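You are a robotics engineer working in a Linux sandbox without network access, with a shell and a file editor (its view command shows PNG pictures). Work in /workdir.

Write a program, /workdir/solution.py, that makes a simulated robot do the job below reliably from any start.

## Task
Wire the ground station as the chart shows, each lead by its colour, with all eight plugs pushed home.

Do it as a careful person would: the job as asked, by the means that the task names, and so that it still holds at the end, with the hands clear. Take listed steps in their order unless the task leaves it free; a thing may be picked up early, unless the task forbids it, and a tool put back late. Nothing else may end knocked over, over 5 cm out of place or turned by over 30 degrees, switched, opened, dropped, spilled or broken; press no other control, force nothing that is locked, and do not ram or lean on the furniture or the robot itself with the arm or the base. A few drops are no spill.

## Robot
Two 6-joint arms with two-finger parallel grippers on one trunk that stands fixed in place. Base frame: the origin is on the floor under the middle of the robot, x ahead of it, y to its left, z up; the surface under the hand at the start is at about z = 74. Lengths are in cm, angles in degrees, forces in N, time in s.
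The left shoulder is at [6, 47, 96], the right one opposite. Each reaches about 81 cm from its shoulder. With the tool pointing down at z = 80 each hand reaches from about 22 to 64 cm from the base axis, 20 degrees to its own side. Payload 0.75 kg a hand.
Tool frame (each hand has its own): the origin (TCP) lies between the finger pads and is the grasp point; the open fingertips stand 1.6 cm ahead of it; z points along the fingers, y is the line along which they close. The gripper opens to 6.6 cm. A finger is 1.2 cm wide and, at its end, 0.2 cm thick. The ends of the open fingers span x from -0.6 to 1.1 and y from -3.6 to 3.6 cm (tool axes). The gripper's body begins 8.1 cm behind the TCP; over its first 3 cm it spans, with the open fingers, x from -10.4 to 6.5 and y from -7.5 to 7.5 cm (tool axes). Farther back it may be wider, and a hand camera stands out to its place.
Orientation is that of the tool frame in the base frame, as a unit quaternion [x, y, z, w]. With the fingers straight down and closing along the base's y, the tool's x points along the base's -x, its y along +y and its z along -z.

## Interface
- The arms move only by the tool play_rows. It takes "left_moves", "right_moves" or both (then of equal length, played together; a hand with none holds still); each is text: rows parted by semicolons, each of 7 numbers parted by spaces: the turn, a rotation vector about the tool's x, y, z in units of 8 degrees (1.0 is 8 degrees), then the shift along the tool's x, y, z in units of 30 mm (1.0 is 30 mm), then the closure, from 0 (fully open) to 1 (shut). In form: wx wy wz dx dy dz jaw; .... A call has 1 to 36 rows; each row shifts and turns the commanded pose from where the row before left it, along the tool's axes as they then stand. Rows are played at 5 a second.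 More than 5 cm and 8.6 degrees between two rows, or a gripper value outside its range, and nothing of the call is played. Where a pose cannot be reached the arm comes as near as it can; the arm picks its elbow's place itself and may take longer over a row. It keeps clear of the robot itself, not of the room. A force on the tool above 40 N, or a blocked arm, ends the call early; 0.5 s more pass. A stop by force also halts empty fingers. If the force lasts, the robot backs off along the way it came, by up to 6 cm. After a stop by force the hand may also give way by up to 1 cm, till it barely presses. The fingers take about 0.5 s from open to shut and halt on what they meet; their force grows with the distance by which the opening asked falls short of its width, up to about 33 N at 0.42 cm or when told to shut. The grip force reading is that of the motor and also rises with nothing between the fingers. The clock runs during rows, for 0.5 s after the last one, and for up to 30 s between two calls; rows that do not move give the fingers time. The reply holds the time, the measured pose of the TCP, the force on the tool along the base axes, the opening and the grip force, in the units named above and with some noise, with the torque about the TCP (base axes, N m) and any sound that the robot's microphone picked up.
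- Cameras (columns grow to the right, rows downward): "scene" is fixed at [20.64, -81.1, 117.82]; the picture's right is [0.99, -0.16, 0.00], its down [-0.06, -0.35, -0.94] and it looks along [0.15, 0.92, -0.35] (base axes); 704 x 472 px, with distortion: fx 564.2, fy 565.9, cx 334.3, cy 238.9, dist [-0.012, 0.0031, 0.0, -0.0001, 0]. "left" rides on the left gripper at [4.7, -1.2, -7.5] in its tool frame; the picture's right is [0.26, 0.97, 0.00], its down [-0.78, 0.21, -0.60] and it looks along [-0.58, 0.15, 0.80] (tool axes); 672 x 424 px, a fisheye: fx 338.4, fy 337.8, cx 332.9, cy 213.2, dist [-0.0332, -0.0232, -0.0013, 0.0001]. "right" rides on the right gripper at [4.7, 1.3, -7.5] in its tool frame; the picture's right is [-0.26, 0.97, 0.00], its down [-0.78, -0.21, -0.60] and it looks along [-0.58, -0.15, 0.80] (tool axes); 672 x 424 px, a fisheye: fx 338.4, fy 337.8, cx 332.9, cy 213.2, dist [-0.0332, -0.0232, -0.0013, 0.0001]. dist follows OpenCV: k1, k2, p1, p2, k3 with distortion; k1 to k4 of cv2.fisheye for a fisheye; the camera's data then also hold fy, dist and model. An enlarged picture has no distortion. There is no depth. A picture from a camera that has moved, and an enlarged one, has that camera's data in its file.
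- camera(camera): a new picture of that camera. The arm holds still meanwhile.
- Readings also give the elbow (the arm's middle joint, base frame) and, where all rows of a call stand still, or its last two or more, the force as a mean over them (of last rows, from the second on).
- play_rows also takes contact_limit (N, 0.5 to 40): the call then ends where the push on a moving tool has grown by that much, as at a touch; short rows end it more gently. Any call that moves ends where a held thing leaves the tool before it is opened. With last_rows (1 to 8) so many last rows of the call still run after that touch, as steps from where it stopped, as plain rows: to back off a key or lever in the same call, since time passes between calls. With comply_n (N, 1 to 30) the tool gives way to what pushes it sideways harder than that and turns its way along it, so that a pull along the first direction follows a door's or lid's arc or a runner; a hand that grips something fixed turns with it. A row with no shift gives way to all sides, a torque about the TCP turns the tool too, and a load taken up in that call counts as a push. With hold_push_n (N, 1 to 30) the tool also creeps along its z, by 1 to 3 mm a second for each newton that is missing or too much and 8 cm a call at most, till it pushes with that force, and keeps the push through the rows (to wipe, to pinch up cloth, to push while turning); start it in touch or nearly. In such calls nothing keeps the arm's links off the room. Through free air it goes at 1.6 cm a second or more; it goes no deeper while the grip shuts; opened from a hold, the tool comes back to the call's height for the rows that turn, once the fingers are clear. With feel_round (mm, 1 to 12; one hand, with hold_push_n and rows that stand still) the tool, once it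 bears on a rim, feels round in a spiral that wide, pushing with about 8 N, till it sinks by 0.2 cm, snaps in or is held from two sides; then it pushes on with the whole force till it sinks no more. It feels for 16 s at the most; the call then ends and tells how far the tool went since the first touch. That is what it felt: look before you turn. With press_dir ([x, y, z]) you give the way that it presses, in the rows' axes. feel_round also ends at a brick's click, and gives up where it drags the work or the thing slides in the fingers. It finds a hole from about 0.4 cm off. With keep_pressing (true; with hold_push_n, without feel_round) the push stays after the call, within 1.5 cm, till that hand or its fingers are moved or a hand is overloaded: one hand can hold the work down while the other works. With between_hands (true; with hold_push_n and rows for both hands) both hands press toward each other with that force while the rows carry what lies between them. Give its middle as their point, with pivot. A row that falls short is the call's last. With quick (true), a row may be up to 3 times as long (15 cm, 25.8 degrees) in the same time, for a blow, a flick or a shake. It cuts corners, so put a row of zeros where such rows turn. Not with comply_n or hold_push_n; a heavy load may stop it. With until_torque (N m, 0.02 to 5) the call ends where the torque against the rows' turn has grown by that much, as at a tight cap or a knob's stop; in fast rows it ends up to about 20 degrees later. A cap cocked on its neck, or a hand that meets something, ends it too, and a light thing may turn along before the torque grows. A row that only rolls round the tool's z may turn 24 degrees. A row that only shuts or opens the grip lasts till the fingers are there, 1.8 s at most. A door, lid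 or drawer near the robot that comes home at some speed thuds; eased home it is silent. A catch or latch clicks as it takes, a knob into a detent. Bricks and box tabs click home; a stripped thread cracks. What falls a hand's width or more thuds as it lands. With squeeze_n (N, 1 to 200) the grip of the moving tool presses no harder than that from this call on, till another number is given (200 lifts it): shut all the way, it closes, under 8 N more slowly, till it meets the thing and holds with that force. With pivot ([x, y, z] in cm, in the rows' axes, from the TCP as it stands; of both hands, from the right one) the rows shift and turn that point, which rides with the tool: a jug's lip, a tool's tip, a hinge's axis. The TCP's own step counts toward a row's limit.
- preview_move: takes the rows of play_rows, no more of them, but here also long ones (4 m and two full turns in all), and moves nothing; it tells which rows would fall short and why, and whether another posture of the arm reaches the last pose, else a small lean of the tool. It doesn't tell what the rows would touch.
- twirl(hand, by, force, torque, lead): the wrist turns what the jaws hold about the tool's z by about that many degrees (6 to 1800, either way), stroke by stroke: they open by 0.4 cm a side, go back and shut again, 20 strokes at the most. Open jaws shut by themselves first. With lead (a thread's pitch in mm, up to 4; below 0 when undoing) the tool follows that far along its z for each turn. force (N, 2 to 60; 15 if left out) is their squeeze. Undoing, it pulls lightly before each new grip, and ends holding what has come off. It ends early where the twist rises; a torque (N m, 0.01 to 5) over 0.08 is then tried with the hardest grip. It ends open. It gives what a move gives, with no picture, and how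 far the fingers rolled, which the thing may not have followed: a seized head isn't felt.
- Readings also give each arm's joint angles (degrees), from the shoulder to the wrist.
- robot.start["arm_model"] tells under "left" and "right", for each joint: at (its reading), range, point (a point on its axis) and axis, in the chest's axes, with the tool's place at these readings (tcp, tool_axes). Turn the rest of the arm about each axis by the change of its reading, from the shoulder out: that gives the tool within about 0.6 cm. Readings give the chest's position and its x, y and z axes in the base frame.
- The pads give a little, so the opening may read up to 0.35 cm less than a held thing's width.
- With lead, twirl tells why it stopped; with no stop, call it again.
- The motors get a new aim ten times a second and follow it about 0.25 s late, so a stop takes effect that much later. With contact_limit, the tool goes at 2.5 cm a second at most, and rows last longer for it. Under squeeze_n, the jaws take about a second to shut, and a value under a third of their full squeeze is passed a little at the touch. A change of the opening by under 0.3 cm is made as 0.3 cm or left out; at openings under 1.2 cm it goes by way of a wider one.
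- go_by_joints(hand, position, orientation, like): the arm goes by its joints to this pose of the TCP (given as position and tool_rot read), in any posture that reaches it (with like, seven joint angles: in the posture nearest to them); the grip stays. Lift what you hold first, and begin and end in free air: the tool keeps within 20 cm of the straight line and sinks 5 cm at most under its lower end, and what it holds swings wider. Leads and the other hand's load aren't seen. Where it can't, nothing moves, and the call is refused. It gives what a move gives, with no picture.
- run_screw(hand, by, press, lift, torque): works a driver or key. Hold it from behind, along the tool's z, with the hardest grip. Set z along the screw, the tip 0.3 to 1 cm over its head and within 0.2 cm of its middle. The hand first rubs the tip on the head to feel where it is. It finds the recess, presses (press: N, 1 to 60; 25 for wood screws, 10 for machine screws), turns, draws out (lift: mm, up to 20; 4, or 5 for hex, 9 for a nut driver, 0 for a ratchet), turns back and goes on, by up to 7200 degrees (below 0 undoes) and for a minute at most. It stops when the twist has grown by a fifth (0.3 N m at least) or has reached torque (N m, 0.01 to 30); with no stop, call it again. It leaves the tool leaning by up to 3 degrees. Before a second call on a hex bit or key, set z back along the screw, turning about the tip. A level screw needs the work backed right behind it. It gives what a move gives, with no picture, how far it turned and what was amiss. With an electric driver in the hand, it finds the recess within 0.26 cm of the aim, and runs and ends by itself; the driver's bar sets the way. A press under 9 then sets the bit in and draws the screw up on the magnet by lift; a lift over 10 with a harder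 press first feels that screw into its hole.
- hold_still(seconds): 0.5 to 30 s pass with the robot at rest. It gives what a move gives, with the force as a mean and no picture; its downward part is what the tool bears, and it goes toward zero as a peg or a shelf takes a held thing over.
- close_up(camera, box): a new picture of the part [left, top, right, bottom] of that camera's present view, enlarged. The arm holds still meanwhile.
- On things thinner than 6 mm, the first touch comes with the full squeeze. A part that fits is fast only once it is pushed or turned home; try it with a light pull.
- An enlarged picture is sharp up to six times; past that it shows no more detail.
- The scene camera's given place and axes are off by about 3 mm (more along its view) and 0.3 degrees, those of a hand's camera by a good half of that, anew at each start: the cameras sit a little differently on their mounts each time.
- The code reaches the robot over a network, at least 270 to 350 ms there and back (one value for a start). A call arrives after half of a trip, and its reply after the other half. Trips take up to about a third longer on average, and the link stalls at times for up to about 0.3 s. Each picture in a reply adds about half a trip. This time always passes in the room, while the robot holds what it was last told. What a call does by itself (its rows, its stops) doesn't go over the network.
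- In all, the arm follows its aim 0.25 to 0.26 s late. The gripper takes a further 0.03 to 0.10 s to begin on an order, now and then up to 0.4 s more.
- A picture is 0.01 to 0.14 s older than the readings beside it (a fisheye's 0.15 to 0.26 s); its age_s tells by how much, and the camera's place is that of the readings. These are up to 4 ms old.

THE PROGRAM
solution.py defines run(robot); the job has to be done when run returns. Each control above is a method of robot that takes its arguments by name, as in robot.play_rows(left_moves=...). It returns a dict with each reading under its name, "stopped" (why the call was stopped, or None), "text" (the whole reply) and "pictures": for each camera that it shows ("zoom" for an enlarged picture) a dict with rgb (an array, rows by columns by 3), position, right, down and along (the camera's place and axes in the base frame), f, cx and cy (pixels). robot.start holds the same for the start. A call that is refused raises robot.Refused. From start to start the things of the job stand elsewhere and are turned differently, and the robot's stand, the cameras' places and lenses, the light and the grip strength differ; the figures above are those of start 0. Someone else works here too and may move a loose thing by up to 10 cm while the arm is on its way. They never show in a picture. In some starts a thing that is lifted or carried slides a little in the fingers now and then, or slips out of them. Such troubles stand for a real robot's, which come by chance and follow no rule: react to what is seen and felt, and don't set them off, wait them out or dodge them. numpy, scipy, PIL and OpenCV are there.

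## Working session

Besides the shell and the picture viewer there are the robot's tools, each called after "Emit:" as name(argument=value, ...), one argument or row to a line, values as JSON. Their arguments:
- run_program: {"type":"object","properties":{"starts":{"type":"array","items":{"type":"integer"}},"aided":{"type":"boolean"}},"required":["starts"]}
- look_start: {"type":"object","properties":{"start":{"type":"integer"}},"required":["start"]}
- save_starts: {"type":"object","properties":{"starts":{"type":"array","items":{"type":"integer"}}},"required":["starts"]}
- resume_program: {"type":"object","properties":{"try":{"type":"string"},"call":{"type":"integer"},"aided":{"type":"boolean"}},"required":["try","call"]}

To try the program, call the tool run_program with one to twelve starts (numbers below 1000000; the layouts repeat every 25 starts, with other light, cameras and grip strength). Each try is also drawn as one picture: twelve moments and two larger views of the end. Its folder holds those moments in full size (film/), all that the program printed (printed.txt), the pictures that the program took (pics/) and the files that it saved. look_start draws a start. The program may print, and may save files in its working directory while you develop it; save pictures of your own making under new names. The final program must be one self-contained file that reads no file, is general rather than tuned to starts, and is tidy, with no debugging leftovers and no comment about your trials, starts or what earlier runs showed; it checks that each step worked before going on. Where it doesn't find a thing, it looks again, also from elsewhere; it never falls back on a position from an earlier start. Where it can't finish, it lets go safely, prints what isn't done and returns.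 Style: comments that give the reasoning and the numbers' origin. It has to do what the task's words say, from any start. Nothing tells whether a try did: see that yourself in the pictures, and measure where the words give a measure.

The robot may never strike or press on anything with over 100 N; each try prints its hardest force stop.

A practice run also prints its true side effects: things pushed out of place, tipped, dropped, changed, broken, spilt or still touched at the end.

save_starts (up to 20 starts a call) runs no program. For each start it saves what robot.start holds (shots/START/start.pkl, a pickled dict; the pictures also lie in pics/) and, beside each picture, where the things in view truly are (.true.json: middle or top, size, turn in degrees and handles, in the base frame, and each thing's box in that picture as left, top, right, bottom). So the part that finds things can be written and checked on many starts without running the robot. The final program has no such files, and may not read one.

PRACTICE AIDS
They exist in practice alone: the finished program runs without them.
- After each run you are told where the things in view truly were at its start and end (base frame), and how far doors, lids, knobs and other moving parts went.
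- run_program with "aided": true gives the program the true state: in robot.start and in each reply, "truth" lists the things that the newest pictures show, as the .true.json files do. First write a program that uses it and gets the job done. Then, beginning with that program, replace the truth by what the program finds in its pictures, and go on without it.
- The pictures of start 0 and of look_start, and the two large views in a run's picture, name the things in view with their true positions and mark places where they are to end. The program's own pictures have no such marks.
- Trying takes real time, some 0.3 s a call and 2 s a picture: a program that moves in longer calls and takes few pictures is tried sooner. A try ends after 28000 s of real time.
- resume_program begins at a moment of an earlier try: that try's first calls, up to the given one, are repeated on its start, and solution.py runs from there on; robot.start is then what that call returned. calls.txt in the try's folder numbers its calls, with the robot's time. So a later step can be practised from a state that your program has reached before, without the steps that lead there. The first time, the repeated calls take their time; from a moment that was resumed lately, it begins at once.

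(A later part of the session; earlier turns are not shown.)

```bash
cd /workdir; sed -n 1,420p dev/part1.py
```

```text
from collections import Counter, namedtuple
from contextlib import suppress
from functools import cache
from itertools import combinations, product, starmap

import cv2
import numpy as np
from scipy.ndimage import gaussian_filter1d, maximum_filter
from scipy.spatial.transform import Rotation

# ---------------------------------------------------------------- the things
TABLE_Z = 74.0
SOCKET_Z = 4.41
SOCKETS = {"POWER OUT A": 21.7, "POWER OUT B": 16.87, "RECEIVER DC IN": 9.5, "RECEIVER AV OUT": 4.63,
           "MONITOR DC IN": -3.38, "MONITOR AV IN": -9.36, "RECORDER AV IN": -16.93, "RECORDER AV OUT": -21.7}
RING = 0.895
BOARD_X, BOARD_Y, BOARD_Z = (-0.4, 9.2), (-26.15, 26.85), 1.0
BOX_DEPTH = 8.0
BOXES = [("blue", 14.04, 24.38, 8.0), ("dark", 1.94, 12.18, 7.4), ("dark", -12.65, 0.08, 7.5), ("red", -24.2, -14.3, 7.4)]

BODY_LONG, BODY_WIDE, BODY_ROUND = 1.3, 0.7, 0.22
BOOT, BOOT_WIDE, BOOT_NARROW, CORD = 1.01, 0.465, 0.30, 0.21
Pin = namedtuple("Pin", "length radius")
PINS = {"black": Pin(1.0, 0.275), "red": Pin(1.0, 0.275), "yellow": Pin(1.4, 0.16), "white": Pin(1.4, 0.16)}

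FINGER = np.array([[0.95, 0, 1.65], [-0.2, 0, 1.65], [-3.4, 1.0, -4.7], [-1.8, 0.9, -6.9], [-5.1, 6.0, -7.1], [2.2, 3.8, -4.7],
                   [2.5, 3.0, -5.0], [-3.6, 1.6, -3.4], [0.6, 2.8, -9.0]])


# ---------------------------------------------------------------- frames
def frame(turn=np.eye(3), shift=(0, 0, 0)):
    pose = np.eye(4)
    pose[:3, :3], pose[:3, 3] = turn, shift
    return pose


def turned(axes, degrees):
    return Rotation.from_euler(axes, degrees, degrees=True).as_matrix()


def place(pose, points):
    return np.asarray(points, float) @ pose[:3, :3].T + pose[:3, 3]


def inverse(pose):
    return frame(pose[:3, :3].T, -pose[:3, :3].T @ pose[:3, 3])


def rotation(degrees):
    return cv2.Rodrigues(np.radians(np.asarray(degrees, float)))[0]


def nudged(pose, twist, pivot=np.zeros(3)):
    """The pose moved by a twist (a shift, then a rotation vector) in its own axes; the turn is about the pivot."""
    turn = rotation(twist[3:])
    return pose @ frame(turn, pivot - turn @ pivot + twist[:3])


def twisted(pose, twist):
    """The pose moved by a twist in the axes that it is given in."""
    return frame(rotation(twist[3:]) @ pose[:3, :3], pose[:3, 3] + twist[:3])


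def twist_between(a, b):
    return np.concatenate([b[:3, 3] - a[:3, 3], Rotation.from_matrix(b[:3, :3] @ a[:3, :3].T).as_rotvec(degrees=True)])


def spread(*deviations):
    return np.diag(np.square(deviations, dtype=float))


def surprise(step, doubt):
    """The squared length of a step in standard deviations; over six axes it is 6 on average."""
    return step @ np.linalg.solve(doubt, step)


def turn_between(a, b):
    """The rotation vector in degrees that takes pose a's axes to pose b's, in a's axes."""
    return Rotation.from_matrix(a[:3, :3].T @ b[:3, :3]).as_rotvec(degrees=True)


def heading(pose):
    return np.degrees(np.arctan2(pose[1, 0], pose[0, 0]))


def apart(a, b):
    return np.linalg.norm(a[:3, 3] - b[:3, 3])


def pose_of_camera(picture):
    return frame(Rotation.from_matrix(np.array([picture[axis] for axis in ("right", "down", "along")]).T).as_matrix(), picture["position"])


def unit(v):
    return v / np.maximum(np.linalg.norm(v, axis=-1, keepdims=True), 1e-9)


def grid(*axes):
    return np.stack(np.meshgrid(*axes, indexing="ij"), -1).reshape(-1, len(axes)).astype(float)


def hull_of(points):
    """Indices of those points (camera frame) that make up their convex outline as the camera sees it."""
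    return cv2.convexHull((points[:, :2] / points[:, 2:]).astype(np.float32), returnPoints=False)[:, 0]


def covered(points, body, margin=0.0):
    """Which points (camera frame) line up with a convex body, grown by a margin in radians."""
    corners = body[hull_of(body)]
    corners = corners[:, :2] / corners[:, 2:]
    sides = unit(np.roll(corners, -1, 0) - corners)
    inward = np.stack([-sides[:, 1], sides[:, 0]], 1)
    flat = points[..., :2] / np.maximum(points[..., 2:], 1e-3)
    return (flat @ inward.T - (corners * inward).sum(1)).min(-1) > -margin


# ---------------------------------------------------------------- pictures
TABLE_RGB = np.array([95.0, 150.0, 138.0])


def ramp(value, none, full):
    return np.clip((value - none) / (full - none), 0, 1)


def likeness(rgb, colour):
    """How much each balanced pixel looks like a colour, from 0 to 1."""
    r, g, b = rgb[..., 0] + 1, rgb[..., 1] + 1, rgb[..., 2] + 1
    green, warm = (g - r) / (g + r), (g - b) / (g + b)
    if colour == "green":
        return ramp(green, 0.09, 0.15) * ramp(warm, -0.12, -0.06) * ramp(g, 45, 70)
    if colour == "red":
        return ramp(green, -0.2, -0.38) * ramp(r, 45, 75)
    if colour == "yellow":
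        return ramp(warm, 0.25, 0.42) * ramp(green, -0.3, -0.2) * ramp(r, 50, 80)
    if colour == "white":
        return ramp(np.abs(green), 0.14, 0.07) * ramp(np.abs(warm), 0.15, 0.08) * ramp(g, 75, 110)
    if colour == "blue":
        return ramp((b - r) / (b + r), 0.3, 0.45) * ramp(warm, -0.1, -0.2)
    if colour == "wood":
        return ramp(warm, 0.05, 0.12) * ramp(warm, 0.45, 0.35) * ramp(green, 0.06, 0.0) * ramp(green, -0.25, -0.17)
    dark = ramp(np.maximum(np.maximum(r, g), b), 125, 90)
    if colour == "dark":
        return dark * ramp(green, -0.3, -0.15) * ramp(warm, -0.25, -0.15)
    return dark * ramp(green, -0.3, -0.15) * ramp(warm, -0.25, -0.15) * np.maximum(ramp(green, 0.19, 0.11), ramp(g, 65, 45))


class View:
    """One picture, with the convex bodies that block its sight. All points are in the camera's frame."""

    def __init__(self, picture, blockers=()):
        rgb = picture["rgb"].astype(np.float32)
        some = rgb[::4, ::4].reshape(-1, 3)
        table = some[(some[:, 1] > 1.3 * some[:, 0]) & (some[:, 1] > some[:, 2]) & (some[:, 1] > 70)]
        if len(table) > 0.02 * len(some):
            rgb *= (TABLE_RGB / np.median(table, 0)).astype(np.float32)
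        self.rgb = cv2.GaussianBlur(rgb, (0, 0), 0.6)
        self.f = picture["f"]
        self.focal = np.array([self.f, picture.get("fy", self.f)])
        self.centre = np.array([picture["cx"], picture["cy"]])
        self.fisheye = picture["dist"] if picture.get("model") == "fisheye" else None
        # What reaches behind the lens is out of the picture; pressed forward, it leaves the outline in view as it is.
        self.blockers = [np.maximum(body, [-np.inf, -np.inf, 0.1]) for body in blockers if body[:, 2].max() > 1]

    def pixels(self, points):
        if self.fisheye is None:
            flat = points[..., :2] / np.maximum(points[..., 2:], 1e-3)
        else:
            aside = np.maximum(np.linalg.norm(points[..., :2], axis=-1, keepdims=True), 1e-9)
            angle = np.minimum(np.arctan2(aside, points[..., 2:]), 1.3)
            flat = points[..., :2] / aside * angle * np.polyval([*self.fisheye[::-1], 1], angle ** 2)
        return flat * self.focal + self.centre

    def shows(self, points, margin=0.015):
        """Which points lie in the picture and not behind a blocker."""
        px = self.pixels(points)
        rows, columns = self.rgb.shape[:2]
        seen = (px > 2).all(-1) & (px < [columns - 3, rows - 3]).all(-1) & (points[..., 2] > 1)
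        if self.fisheye is not None:
            seen &= np.linalg.norm(px - self.centre, axis=-1) < 0.48 * columns
        if margin is not None:
            for body in self.blockers:
                seen &= ~covered(points, body, margin)
        return seen

    def sample(self, px, image=None):
        image = self.rgb if image is None else image
        flat = px.reshape(-1, 2).astype(np.float32)
        padded = np.resize(flat, (-(-len(flat) // 1024), 1024, 2))
        values = cv2.remap(image, padded, None, cv2.INTER_LINEAR, borderMode=cv2.BORDER_REPLICATE)
        return values.reshape(-1, *image.shape[2:])[:len(flat)].reshape(*px.shape[:-1], *image.shape[2:])


# ---------------------------------------------------------------- fitting outlines
Edge = namedtuple("Edge", "points along outward response weight")
Fit = namedtuple("Fit", "pose step doubt shares")


def slope(profile):
    return gaussian_filter1d(profile, 1.0, axis=1, order=1, mode="nearest")


def drop_in(*mix):
    """Response to an edge across which this mix of red, green and blue falls."""
    return lambda profile: -slope(profile @ unit(np.array(mix, float)))


def any_change(profile):
    return np.linalg.norm(slope(profile), axis=-1)


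def light_line(profile):
    return -2 * gaussian_filter1d(profile.mean(-1), 1.5, axis=1, order=2, mode="nearest")


def leaving(colour):
    """Response to any change of colour that has the given colour on its inner side."""
    def response(profile):
        like = likeness(profile, colour)
        inner = np.pad(like, ((0, 0), (3, 0)), "edge")[:, :-3]
        outer = np.pad(like, ((0, 0), (0, 3)), "edge")[:, 3:]
        # A black plug may stand before a case that is nearly as dark.
        return any_change(profile) * inner * (1 - (0.5 if colour == "black" else 0.8) * outer)
    return response


def line(a, b, outward, response, weight=1.0, spacing=0.5):
    a, b = np.array(a, float), np.array(b, float)
    points = np.linspace(a, b, max(2, int(np.linalg.norm(b - a) / spacing)))
    return Edge(points, np.tile(unit(b - a), (len(points), 1)), np.tile(outward, (len(points), 1)), response, weight)


def circle(centre, radius, response, weight=1.0, count=40):
    angle = np.arange(count) * 2 * np.pi / count
    outward = np.stack([0 * angle, np.cos(angle), np.sin(angle)], 1)
    return Edge(centre + radius * outward, np.cross([1, 0, 0], outward), outward, response, weight)


def find_edge(view, pose, edge, reach, margin):
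    """Look across an edge, up to reach (cm) either way. Gives the model points in view, where the picture has
    each, the direction looked along, the pixels to a cm there and how clear the find is (0 to 1)."""
    points = place(pose, edge.points)
    seen = view.shows(points, margin)
    points, turn = points[seen], pose[:3, :3].T
    if not len(points):
        return None
    px = view.pixels(points)
    along = unit(view.pixels(points + 0.01 * edge.along[seen] @ turn) - px)
    normal = along[:, ::-1] * [1, -1]
    normal *= np.sign(((view.pixels(points + 0.01 * edge.outward[seen] @ turn) - px) * normal).sum(1))[:, None]
    scale = view.f / np.linalg.norm(points, axis=1)
    stride = np.maximum(reach * scale / 12, 0.6)
    steps = np.arange(-14, 15)
    across = px[:, None] + (stride[:, None] * steps)[..., None] * normal[:, None]
    side = (along * np.maximum(stride, 1)[:, None])[:, None]
    response = edge.response(sum(view.sample(across + k * side) for k in (-1, 0, 1)) / 3)
    # Of two like edges the nearer one is meant.
    nearness = np.exp(-0.5 * (steps * (stride / (reach * scale))[:, None]) ** 2)
    best = np.clip((response * nearness)[:, 2:-2].argmax(1) + 2, 2, len(steps) - 3)
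    rows = np.arange(len(best))
    best = best + np.stack([response[rows, best + k] for k in (-1, 0, 1)]).argmax(0) - 1
    before, peak, after = (response[rows, best + k] for k in (-1, 0, 1))
    between = np.clip(0.5 * (before - after) / np.minimum(before - 2 * peak + after, -1e-6), -1, 1)
    found = px + normal * ((steps[best] + between) * stride)[:, None]
    return edge.points[seen], found, normal, scale, ramp(peak, 1.5, 5.0)


def fit_outline(view, prior, outline, doubt, reaches, pivot=np.zeros(3), start=None, margin=0.015):
    """Move a model (pose: model to camera) till its outline lies on the picture's edges. outline(pose) gives
    named edges; doubt is the covariance of the twist about the pivot by which the prior is off. Gives the
    pose and, for each edge, how many of its points are in view and how many of those found their match."""
    step = np.zeros(6) if start is None else np.array(start, float)
    stiffness = np.linalg.inv(doubt)
    for reach in reaches:
        pose = nudged(prior, step, pivot)
        edges = outline(pose)
        finds = {name: find_edge(view, pose, edge, reach, margin) for name, edge in edges.items()}
        finds = {name: find for name, find in finds.items() if find}
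        if not finds:
            return Fit(prior, np.zeros(6), doubt, {})
        points, found, normal, scale, clear = (np.concatenate(part) for part in zip(*finds.values()))
        names = np.concatenate([[name] * len(find[0]) for name, find in finds.items()])
        weight = clear * np.concatenate([[4 * edges[name].weight / max(len(find[0]), 20)] * len(find[0]) for name, find in finds.items()])
        noise = np.maximum(reach * scale / 5, 0.6)

        def misfit(trial):
            return ((view.pixels(place(nudged(prior, trial, pivot), points)) - found) * normal).sum(1) / noise

        for softness in (4.0, 2.0, 1.0, 1.0):
            miss = misfit(step)
            jacobian = np.stack([(misfit(step + 0.01 * axis) - miss) / 0.01 for axis in np.eye(6)], 1)
            trust = (weight / (1 + (miss / softness) ** 2) ** 2)[:, None] * jacobian
            step = step - np.linalg.solve(trust.T @ jacobian + stiffness, trust.T @ miss + stiffness @ step)
        matched = (np.abs(misfit(step)) < 2) & (clear > 0.3)
        shares = {name: (int(matched[names == name].sum()), int((names == name).sum())) for name in finds}
        fit_outline.last = (found, matched, clear, view.pixels(place(nudged(prior, step, pivot), points)), names, step)
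    return Fit(nudged(prior, step, pivot), step, np.linalg.inv(trust.T @ jacobian + stiffness), shares)


def matched(fit, *prefixes):
    """How many points of the edges whose names begin so were matched, and which share of those in view that is."""
    counts = [count for name, count in fit.shares.items() if name.startswith(prefixes or "")]
    good, seen = np.sum(counts + [(0, 0)], 0)
    return good, good / max(seen, 1)


# ---------------------------------------------------------------- the station
def socket_centre(name):
    return np.array([0.0, SOCKETS[name], SOCKET_Z])


def socket_outline(name, enlarged):
    """A socket's printed ring and, for an enlarged picture, the light rim of its hole, which stands out a little."""
    centre = socket_centre(name)
    rim = centre - [0.035, 0, 0]
    if "AV" in name:
        edges = {"ring": circle(centre, RING, drop_in(0.3, 1, -1), 2.0)}
        small = {"rim": circle(rim, 0.298, drop_in(-0.5, -0.3, 1), count=24), "hole": circle(rim, 0.225, drop_in(-1, -1, 0), count=24)}
    else:
        # The receiver's black ring hardly shows on its black case.
        edges = {} if "RECEIVER" in name else {"ring": circle(centre, RING, drop_in(0, -0.5, -1), 2.0)}
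        small = {"rim": circle(rim, 0.358, light_line, 2.0)}
    return {f"{part} {name}": edge for part, edge in {**edges, **(small if enlarged else {})}.items()}


def station_outline(free_sockets):
    front, (right, left) = BOARD_X[0], BOARD_Y
    wood = drop_in(1, -0.5, -0.5)
    edges = {"board front": line([front, right, 0], [front, left, 0], [-1, 0, -1], wood),
             "board left": line([0, left, BOARD_Z], [4, left, BOARD_Z], [0, 1, 0], wood, 0.5),
             "board right": line([0, right, BOARD_Z], [4, right, BOARD_Z], [0, -1, 0], wood, 0.5)}
    for index, (_, low, high, _) in enumerate(BOXES):
        edges[f"box {index}"] = line([0.21, low + 0.5, BOARD_Z], [0.21, high - 0.5, BOARD_Z], [-1, 0, -1], drop_in(0, -1, 0), 0.5)
    for name in free_sockets:
        edges.update(socket_outline(name, False))
    return edges


def station_patches():
    """Points on the station's coloured parts, as (colour, points); each patch counts the same."""
    patches = []
    for colour, low, high, top in BOXES:
        across = np.linspace(low + 0.5, high - 0.5, 4)
        patches.append((colour, np.vstack([grid([0.0], across, [BOARD_Z + 0.5, top - 0.3]), grid([0.6, BOX_DEPTH - 0.6], across, [top])])))
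    along = np.linspace(BOARD_Y[0] + 0.5, BOARD_Y[1] - 0.5, 14)
    patches.append(("wood", np.vstack([grid([BOARD_X[0]], along, [BOARD_Z]), grid([0, 2], [BOARD_Y[0] + 0.8, BOARD_Y[1] - 0.8], [BOARD_Z])])))
    patches.append(("green", np.vstack([grid([BOARD_X[0] - 0.7], along, [0]), grid([0, 2], [BOARD_Y[0] - 1, BOARD_Y[1] + 1], [0])])))
    patches.append(("yellow", np.array([socket_centre(name) + [0, dy, 0] for name in SOCKETS if "AV" in name for dy in (-0.5, 0.5)])))
    return patches


def station_scorer(view, blur):
    patches = station_patches()
    maps = {colour: cv2.GaussianBlur(likeness(view.rgb, colour).astype(np.float32), (0, 0), blur) for colour, _ in patches}

    def score(poses):
        total = 0
        for colour, points in patches:
            seen = np.einsum("hij,nj->hni", poses[:, :3, :3], points) + poses[:, None, :3, 3]
            total = total + np.where(view.shows(seen), view.sample(view.pixels(seen), maps[colour]), 0.3).mean(1)
        return total / len(patches)
    return score


def climb(score, prior, doubt, pivot=np.zeros(3), rounds=8):
    """The twist from the prior that scores best, by drawing ever closer round the best ones so far."""
    random, root = np.random.default_rng(0), np.linalg.cholesky(doubt)
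    middle, width = np.zeros(6), np.ones(6)
    for _ in range(rounds):
        draws = middle + width * random.normal(size=(120, 6))
        scores = score(np.array([nudged(prior, root @ draw, pivot) for draw in draws])) - 0.004 * (draws ** 2).sum(1)
        best = draws[np.argsort(-scores)[:12]]
        middle, width = best.mean(0), 0.4 * width + 0.6 * best.std(0)
    return root @ middle


def search_station(view, camera):
    """The station's rough pose on the table, from the colours of its parts."""
    trials = np.array([frame(turned("z", yaw), [x, y, TABLE_Z])
                       for x, y, yaw in grid(np.arange(40, 68, 1.5), np.arange(-30, 30, 1.5), np.arange(-30, 31, 5))])
    return trials[station_scorer(view, 5)(inverse(camera) @ trials).argmax()]


def fit_station(view, prior, doubt, pivot):
    """The station's pose in the camera's frame: the best of a near search, a wide one and one led by the colours."""
    edges, fits = station_outline(SOCKETS), []
    for reaches, by_colours in (((0.4, 0.25), False), ((1.2, 0.9, 0.7, 0.5, 0.3), False), ((0.7, 0.5, 0.3), True)):
        start = climb(station_scorer(view, 2.5), prior, doubt, pivot) if by_colours else None
        fits.append(fit_outline(view, prior, lambda _: edges, doubt, (*reaches, 0.2, 0.15), pivot, start))
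        if matched(fits[-1])[1] > 0.85 and np.trace(doubt) < 1.5:
            break
    return max(fits, key=lambda fit: matched(fit)[0])


# ---------------------------------------------------------------- the plugs
def disc(x, radius):
    angle = np.radians(np.arange(0, 360, 15))
    return np.stack([np.full_like(angle, x), radius * np.cos(angle), radius * np.sin(angle)], 1)


@cache
def plug_parts(colour):
    """Body, boot, pin and the cord's beginning as convex clouds; x runs toward the pin from the body's middle."""
    ball = np.vstack([disc(np.sin(a), np.cos(a)) for a in np.radians(np.arange(-90, 91, 15))])
    corners = grid(*[[BODY_ROUND - half, half - BODY_ROUND] for half in (BODY_LONG, BODY_WIDE, BODY_WIDE)])
    tip, radius, tail = BODY_LONG + PINS[colour].length, PINS[colour].radius, -BODY_LONG - BOOT
    return {"body": (corners[:, None] + BODY_ROUND * ball).reshape(-1, 3),
            "boot": np.vstack([disc(-BODY_LONG, BOOT_WIDE), disc(tail, BOOT_NARROW)]),
            "pin": np.vstack([disc(BODY_LONG, radius), disc(tip - 0.12, radius), disc(tip, radius - 0.08)]),
            "cord": np.vstack([disc(tail, CORD), disc(tail - 1.2, CORD + 0.05)])}


def plug_outline(colour):
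    parts = plug_parts(colour)

    def outline(pose):
        seen = {name: place(pose, cloud) for name, cloud in parts.items()}
        edges = {}
        for name, response, weight in (("body", leaving(colour), 4.0), ("boot", leaving(colour), 1.0), ("pin", any_change, 0.5)):
            corners = parts[name][hull_of(seen[name])]
            sides = np.roll(corners, -1, 0) - corners
```

```bash
cd /workdir; sed -n 420,713p dev/part1.py
```

```text
            sides = np.roll(corners, -1, 0) - corners
            marks = np.concatenate([[0], np.cumsum(np.linalg.norm(sides, axis=1))])
            at = np.arange(0, marks[-1], 0.08)
            side = np.searchsorted(marks, at, "right") - 1
            along = unit(sides[side])
            points = corners[side] + along * (at - marks[side])[:, None]
            bare = ~np.any([covered(place(pose, points), seen[other], 0.004) for other in parts if other != name], 0)
            if bare.any():
                edges[name] = Edge(points[bare], along[bare], points[bare] - corners.mean(0), response, weight)
        return edges
    return outline


def lying(x, y, yaw):
    return frame(turned("z", yaw), [x, y, BODY_WIDE])


def on_board(points, margin):
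    return (points[..., 0] > BOARD_X[0] - margin) & (np.abs(points[..., 1]) < BOARD_Y[1])


class TableMap:
    """A picture laid flat onto the plane through the axes of lying plugs (station frame)."""
    CELL = 0.1

    def __init__(self, view, camera, low, high):
        self.low, self.eye = np.array(low, float), camera[:3, 3]
        xs, ys = (np.arange(a, b, self.CELL) for a, b in zip(low, high))
        points = grid(xs, ys, [BODY_WIDE]).reshape(len(xs), len(ys), 3)
        local = place(inverse(camera), points)
        self.rgb = view.sample(view.pixels(local))
        # The board's shaded front would pass for a black cord.
        self.seen = view.shows(local) & ~on_board(points, 0.6)
        self.seen &= np.linalg.norm(local, axis=-1) < 2.2 * self.eye[2]

    def cells(self, points):
        """Row and column at which the picture has these points."""
        flat = self.eye[:2] + (points[..., :2] - self.eye[:2]) * (self.eye[2] - BODY_WIDE) / (self.eye[2] - points[..., 2:])
        return (flat - self.low) / self.CELL

    def stencil(self, parts, pose, corner, size):
        """Weights that sum to 1 over the plug and to -0.5 over each of three zones round it, which must lack its
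        colour: beside the body, ahead of it and beside the boot. The last two tell a plug from a line of tape."""
        masks = {}
        for name, cloud in parts.items():
            masks[name] = np.zeros((size, size), np.uint8)
            hull = cv2.convexHull((self.cells(place(pose, cloud)) - corner)[:, ::-1].astype(np.float32))
            cv2.fillConvexPoly(masks[name], np.round(hull * 16).astype(np.int32), 1, shift=4)
        plug = masks["body"] | masks["boot"] | masks["cord"]
        inside = cv2.erode(plug, None) * (2.0 - masks["body"])
        bare = cv2.dilate(plug | masks["pin"], None) == 0
        zones = (bare & (masks[name] > 0) for name in ("beside", "ahead", "behind"))
        return (inside / inside.sum() - sum(0.5 * zone / max(zone.sum(), 1) for zone in zones)).astype(np.float32)

    def plugs(self, colour):
        """The plugs of a colour as (score, pose), best first. A plug is a patch wider than any cord."""
        like = likeness(self.rgb, colour).astype(np.float32)
        width = cv2.distanceTransform(((like > 0.4) & self.seen).astype(np.uint8), cv2.DIST_L2, 5) * self.CELL
        width = cv2.GaussianBlur(width, (0, 0), 2)
        # A faint slope leaves one peak on each level ridge.
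        width = width + np.linspace(0, 0.01, width.size).reshape(width.shape)
        peaks = np.argwhere((width == maximum_filter(width, 21)) & (width > 0.36) & (width < 1.3))
        reach, play = 45, 10
        like = np.pad(np.where(self.seen, like, np.float32(0.3)), reach + play, constant_values=0.3)
        parts = {name: cloud[::5] for name, cloud in plug_parts(colour).items()}
        parts.update(beside=grid([-1.3, 1.3], [-1.3, 1.3], [-0.7, 0.7]), ahead=grid([1.3, 2.6], [-0.7, 0.7], [-0.7, 0.7]),
                     behind=grid([-3.5, -1.3], [-0.8, 0.8], [-0.3, 0.3]))
        finds = []
        note("peaks", colour, len(peaks))
        for peak in peaks:
            patch = like[peak[0]:, peak[1]:][:2 * (reach + play) + 1, :2 * (reach + play) + 1]

            def best_at(yaw):
                pose = lying(*(self.low + peak * self.CELL), yaw)
                scores = cv2.matchTemplate(patch, self.stencil(parts, pose, peak - reach, 2 * reach + 1), cv2.TM_CCORR)
                shift = (np.array(np.unravel_index(scores.argmax(), scores.shape)) - play) * self.CELL
                pose = lying(*(pose[:2, 3] + shift), yaw)
                # The stiff cord needs room behind the boot.
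                return 0.0 if on_board(place(pose, [-3.5, 0, 0]), 0.3) else float(scores.max()), pose

            score, pose = max(map(best_at, range(-180, 180, 15)), key=lambda find: find[0])
            if score > 0.4:
                finds.append(max(map(best_at, heading(pose) + np.arange(-9, 10, 3)), key=lambda find: find[0]))
        kept = []
        for score, pose in sorted(finds, key=lambda find: -find[0]):
            if all(apart(pose, other) > 1.3 for _, other in kept):
                kept.append((score, pose))
        return kept


# ---------------------------------------------------------------- an arm
Posture = namedtuple("Posture", "spare room bend bearing roll")


class Failed(Exception):
    """A step did not work; the hand may still hold a plug."""


def rows_between(a, b, closure, step):
    """Rows for a straight move, each no longer than step (cm) and turning no more than 3 degrees for each of its cm."""
    turn, shift = turn_between(a, b), a[:3, :3].T @ (b[:3, 3] - a[:3, 3])
    count = int(np.ceil(max(np.linalg.norm(shift) / step, np.linalg.norm(turn) / (3 * step), 1)))
    return [[*turn / count / 8, *rotation(turn * k / count).T @ shift / count / 3, closure] for k in range(count)]


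def turning(axes, points, at):
    """As columns, the twist of the point at for a degree's turn about each axis through its point."""
    return np.hstack([np.radians(np.cross(axes, at - points)), axes]).T


class Arm:
    """One arm, moved in the station's frame. Its readings are put right by what its camera sees of the station."""
    JOINTS = [0, 1, 3, 4, 5, 6]
    LAG = np.array([0.25, 0.7, 0.4])
    STIFFNESS = np.radians([80, 220, 240, 40, 85, 30])
    FOREARM, HAND, REACH, STAND = 30.3, 20.0, 59.3, 25.0
    FAULTS = spread(*[2] * 6, 0.6, 0.6, 0.3, 1, 1, 0.5, *[0.16] * 3, *[0.2] * 3)
    DRIFT = spread(*[0.05] * 6, *[0] * 6, *[0.015] * 3, *[0.04] * 3)

    def __init__(self, robot, side, station):
        self.robot, self.side, self.sign = robot, side, 1 if side == "left" else -1
        self.base = inverse(station)
        self.model = {key: np.array(value) for key, value in robot.start["arm_model"][side].items()}
        self.chest = self.base @ frame(np.array(robot.start["chest axes"]).T, robot.start["chest position"])
        self.shoulder = place(self.chest, self.model["point"][1])
        self.sounds = Counter()
        self.note(robot.start)
        self.mount = inverse(self.read) @ self.base @ pose_of_camera(robot.start["pictures"][side])
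        self.lens = View(robot.start["pictures"][side], self.fingers(6.6))
        self.command, self.lag, self.closure = self.read, np.zeros(3), 0.0
        self.faults, self.doubt, self.oriented, self.middle = np.zeros(18), self.FAULTS, False, 0.0

    def note(self, reply):
        self.reply = reply
        self.read = self.base @ frame(Rotation.from_quat(reply[f"{self.side}_tool_rot"]).as_matrix(), reply[f"{self.side}_position"])
        self.joints = np.array(reply[f"{self.side}_joint angles"], float)
        self.opening = reply[f"{self.side}_width"]
        self.force = self.base[:3, :3] @ reply[f"{self.side}_ft_force"]
        self.sounds.update(sound for sound in ("snap", "pop") if sound in (reply.get("heard") or ""))

    def forward(self, joints):
        """The tool's pose as it would be read at these joint angles, and its twist for a degree of each joint."""
        chain, axes, points = self.chest, [], []
        for k in self.JOINTS:
            axis, point = self.model["axis"][k], self.model["point"][k]
            axes.append(chain[:3, :3] @ axis)
            points.append(place(chain, point))
            chain = nudged(chain, [0, 0, 0, *unit(axis) * (joints[k] - self.model["at"][k])], point)
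        tool = chain @ frame(self.model["tool_axes"].T, self.model["tcp"])
        return tool, turning(np.array(axes), np.array(points), tool[:3, 3])

    def solve(self, aim, joints):
        """The joint angles next to the given ones that bring the reading nearest to aim."""
        joints, weights = joints.copy(), np.array([1, 1, 1, 0.35, 0.35, 0.35])
        for _ in range(40):
            tool, twists = self.forward(joints)
            miss, twists = weights * twist_between(tool, aim), weights[:, None] * twists
            if np.linalg.norm(miss) < 0.05:
                break
            change = twists.T @ np.linalg.solve(twists @ twists.T + 2e-4 * np.eye(6), miss)
            joints[self.JOINTS] += change * min(1, 20 / np.abs(change).max())
            joints = np.clip(joints, *self.model["range"].T)
        return joints

    def effects(self, joints):
        """As columns, the tool's twist for a unit of each fault."""
        tool, twists = self.forward(joints)
        axes, tcp = tool[:3, :3], tool[:3, 3]
        return np.hstack([twists, np.eye(6, 3), turning(np.eye(3), np.zeros(3), tcp),
                          np.eye(6, 3) @ axes, turning(axes.T, (tool @ self.mount)[:3, 3], tcp)])

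    @property
    def error(self):
        return self.effects(self.joints) @ self.faults

    @property
    def pose(self):
        return twisted(self.read, self.error)

    @property
    def camera(self):
        return self.pose @ self.mount

    @property
    def pose_doubt(self):
        effects = self.effects(self.joints)
        return effects @ self.doubt @ effects.T

    def learn(self, fit):
        """Take in a fit of the station that was made with pose_doubt about the TCP: the station's step is minus the hand's."""
        gain = self.doubt @ self.effects(self.joints).T @ np.linalg.inv(self.pose_doubt)
        self.faults, self.doubt = self.faults - gain @ fit.step, self.doubt - gain @ (self.pose_doubt - fit.doubt) @ gain.T
        self.oriented = True

    def posture(self, pose):
        """How the arm would stand with its tool at this pose."""
        to_wrist = place(pose, [0, 0, -self.HAND]) - self.shoulder
        distance = np.linalg.norm(to_wrist)
        slope = np.arccos(min(1, distance / 2 / self.FOREARM)) - np.arcsin(to_wrist[2] / distance)
        below_forearm = np.array([*-np.sin(slope) * unit(to_wrist[:2]), -np.cos(slope)])
        bearing, hand = np.degrees(np.arctan2([to_wrist[1], -pose[0, 1]], [to_wrist[0], pose[1, 1]]))
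        ahead = (place(pose, [0, 0, -8]) - self.chest[:3, 3]) @ self.chest[:3, 0]
        return Posture(self.REACH - distance, ahead - self.STAND if pose[2, 3] < 12 else np.inf,
                       np.degrees(np.arcsin(below_forearm @ pose[:3, 2])), bearing, (hand - bearing + 180) % 360 - 180)

    def play(self, rows):
        for first in range(0, len(rows), 36):
            text = ";".join(" ".join(f"{value:.5f}" for value in row) for row in rows[first:first + 36])
            self.note(self.robot.play_rows(**{f"{self.side}_moves": text}))
            if self.reply["stopped"]:
                self.command, self.lag = self.read, np.zeros(3)
                raise Failed(self.reply["stopped"])

    def still(self, count):
        return [[0, 0, 0, 0, 0, 0, self.closure]] * count

    def rows_to(self, command, step):
        rows, self.command = rows_between(self.command, command, self.closure, step), command
        return rows

    def move(self, *goals, step=2.0, opening=None, free=True):
        """Take the tool through the goals. Each big joint trails its command by its friction, so the command leads it
        by that much in the way it is to go."""
        if opening is not None:
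            self.closure = 1 - opening / 6.6
        now, then = self.posture(self.read), self.posture(goals[0])
        swing = then.bearing + then.roll - now.bearing - now.roll
        if abs(swing) > 120:
            # The shortest turn might be the wrong way round.
            goals = (frame(turned("z", swing / 2) @ self.read[:3, :3], (self.read[:3, 3] + goals[0][:3, 3]) / 2), *goals)
        rows, at, joints = [], self.read, self.joints
        for goal in goals:
            before, joints = joints, self.solve(twisted(goal, -self.error), joints)
            aim = twisted(goal, -self.effects(joints) @ self.faults)
            twists = self.forward(joints)[1]
            travel = np.linalg.lstsq(twists, twist_between(at, aim), rcond=None)[0][:3]
            self.lag = np.where(np.abs(travel) > 0.08, self.LAG * np.sign(travel), self.lag)
            rows += self.rows_to(twisted(at, self.forward(before)[1][:, :3] @ self.lag), 2.0)
            rows += self.rows_to(twisted(aim, twists[:, :3] @ self.lag), step)
            at = aim
        self.play(rows + self.still(1))
        if free or apart(self.read, at) > 1.5:
            # The command can't be read back; where a joint has just run freely, it is known to lie one lag ahead.
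            twists = self.forward(self.joints)[1]
            reckoned = np.linalg.lstsq(twists, twist_between(self.read, self.command), rcond=None)[0][:3]
            self.lag = np.where(np.abs(travel) > 0.25, self.lag, np.clip(reckoned, -self.LAG, self.LAG))
            self.command = twisted(self.read, twists[:, :3] @ self.lag)

    def creep(self, twist):
        """A small step on, the way the joints already run: they then follow it one to one."""
        before = self.read
        self.play(self.rows_to(twisted(self.command, twist), 0.25) + self.still(1))
        if twist_between(before, self.read)[0] > twist[0] / 2:
            self.command = twisted(self.read, self.forward(self.joints)[1][:, :3] @ self.lag)

    def press(self, goal, force, way=1):
        """Command the pose from which the soft joints, giving way to this force, come to rest at the goal
        as they run forward (way 1) or backward (-1) along x."""
        tool, twists = self.forward(self.joints)
        travel = np.linalg.lstsq(twists, [way, 0, 0, 0, 0, 0], rcond=None)[0][:3]
        self.lag, aims = self.LAG * np.clip(travel / 0.3, -1, 1), self.joints.copy()
        aims[self.JOINTS] += np.degrees(force @ twists[:3]) / 100 / self.STIFFNESS + [*self.lag, 0, 0, 0]
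        self.play(self.rows_to(twisted(twisted(goal, -self.error), twist_between(tool, self.forward(aims)[0])), 0.5) + self.still(2))

    def set_opening(self, opening):
        self.closure = 1 - opening / 6.6
        self.play(self.still(5))

    def unwind(self):
        """Where the wrist has whirled over, take the arm back to the posture that it began in."""
        if abs(self.joints[4]) > 100:
            home = self.robot.start
            note("UNWIND")
            with suppress(self.robot.Refused):
                self.note(self.robot.go_by_joints(hand=self.side, position=list(home[f"{self.side}_position"]),
                                                  orientation=list(home[f"{self.side}_tool_rot"]), like=list(home[f"{self.side}_joint angles"])))
                self.command, self.lag = self.read, np.zeros(3)

    def fingers(self, opening):
        """Both fingers as convex bodies in the camera's frame."""
        return [place(inverse(self.mount), (FINGER + [0, opening / 2, 0]) * [1, side, 1]) for side in (1, -1)]

    def look(self, blockers=(), close_on=None):
        """A view from the hand's camera; with close_on (points in the station's frame), enlarged round them."""
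        self.doubt = self.doubt + self.DRIFT
        to_camera = inverse(self.camera)
        blockers = self.fingers(self.opening) + [place(to_camera, body) for body in blockers]
        if close_on is None:
            return View(self.robot.camera(camera=self.side)["pictures"][self.side], blockers)
        px, size = self.lens.pixels(place(to_camera, close_on)), np.array(self.lens.rgb.shape[1::-1])
        half = np.clip(np.ptp(px, axis=0).max() / 2 + 15, 56, 150)
        middle = np.clip((px.min(0) + px.max(0)) / 2, half, size - half)
        box = [int(value) for value in (*(middle - half), *(middle + half))]
        return View(self.robot.close_up(camera=self.side, box=box)["pictures"]["zoom"], blockers)
```

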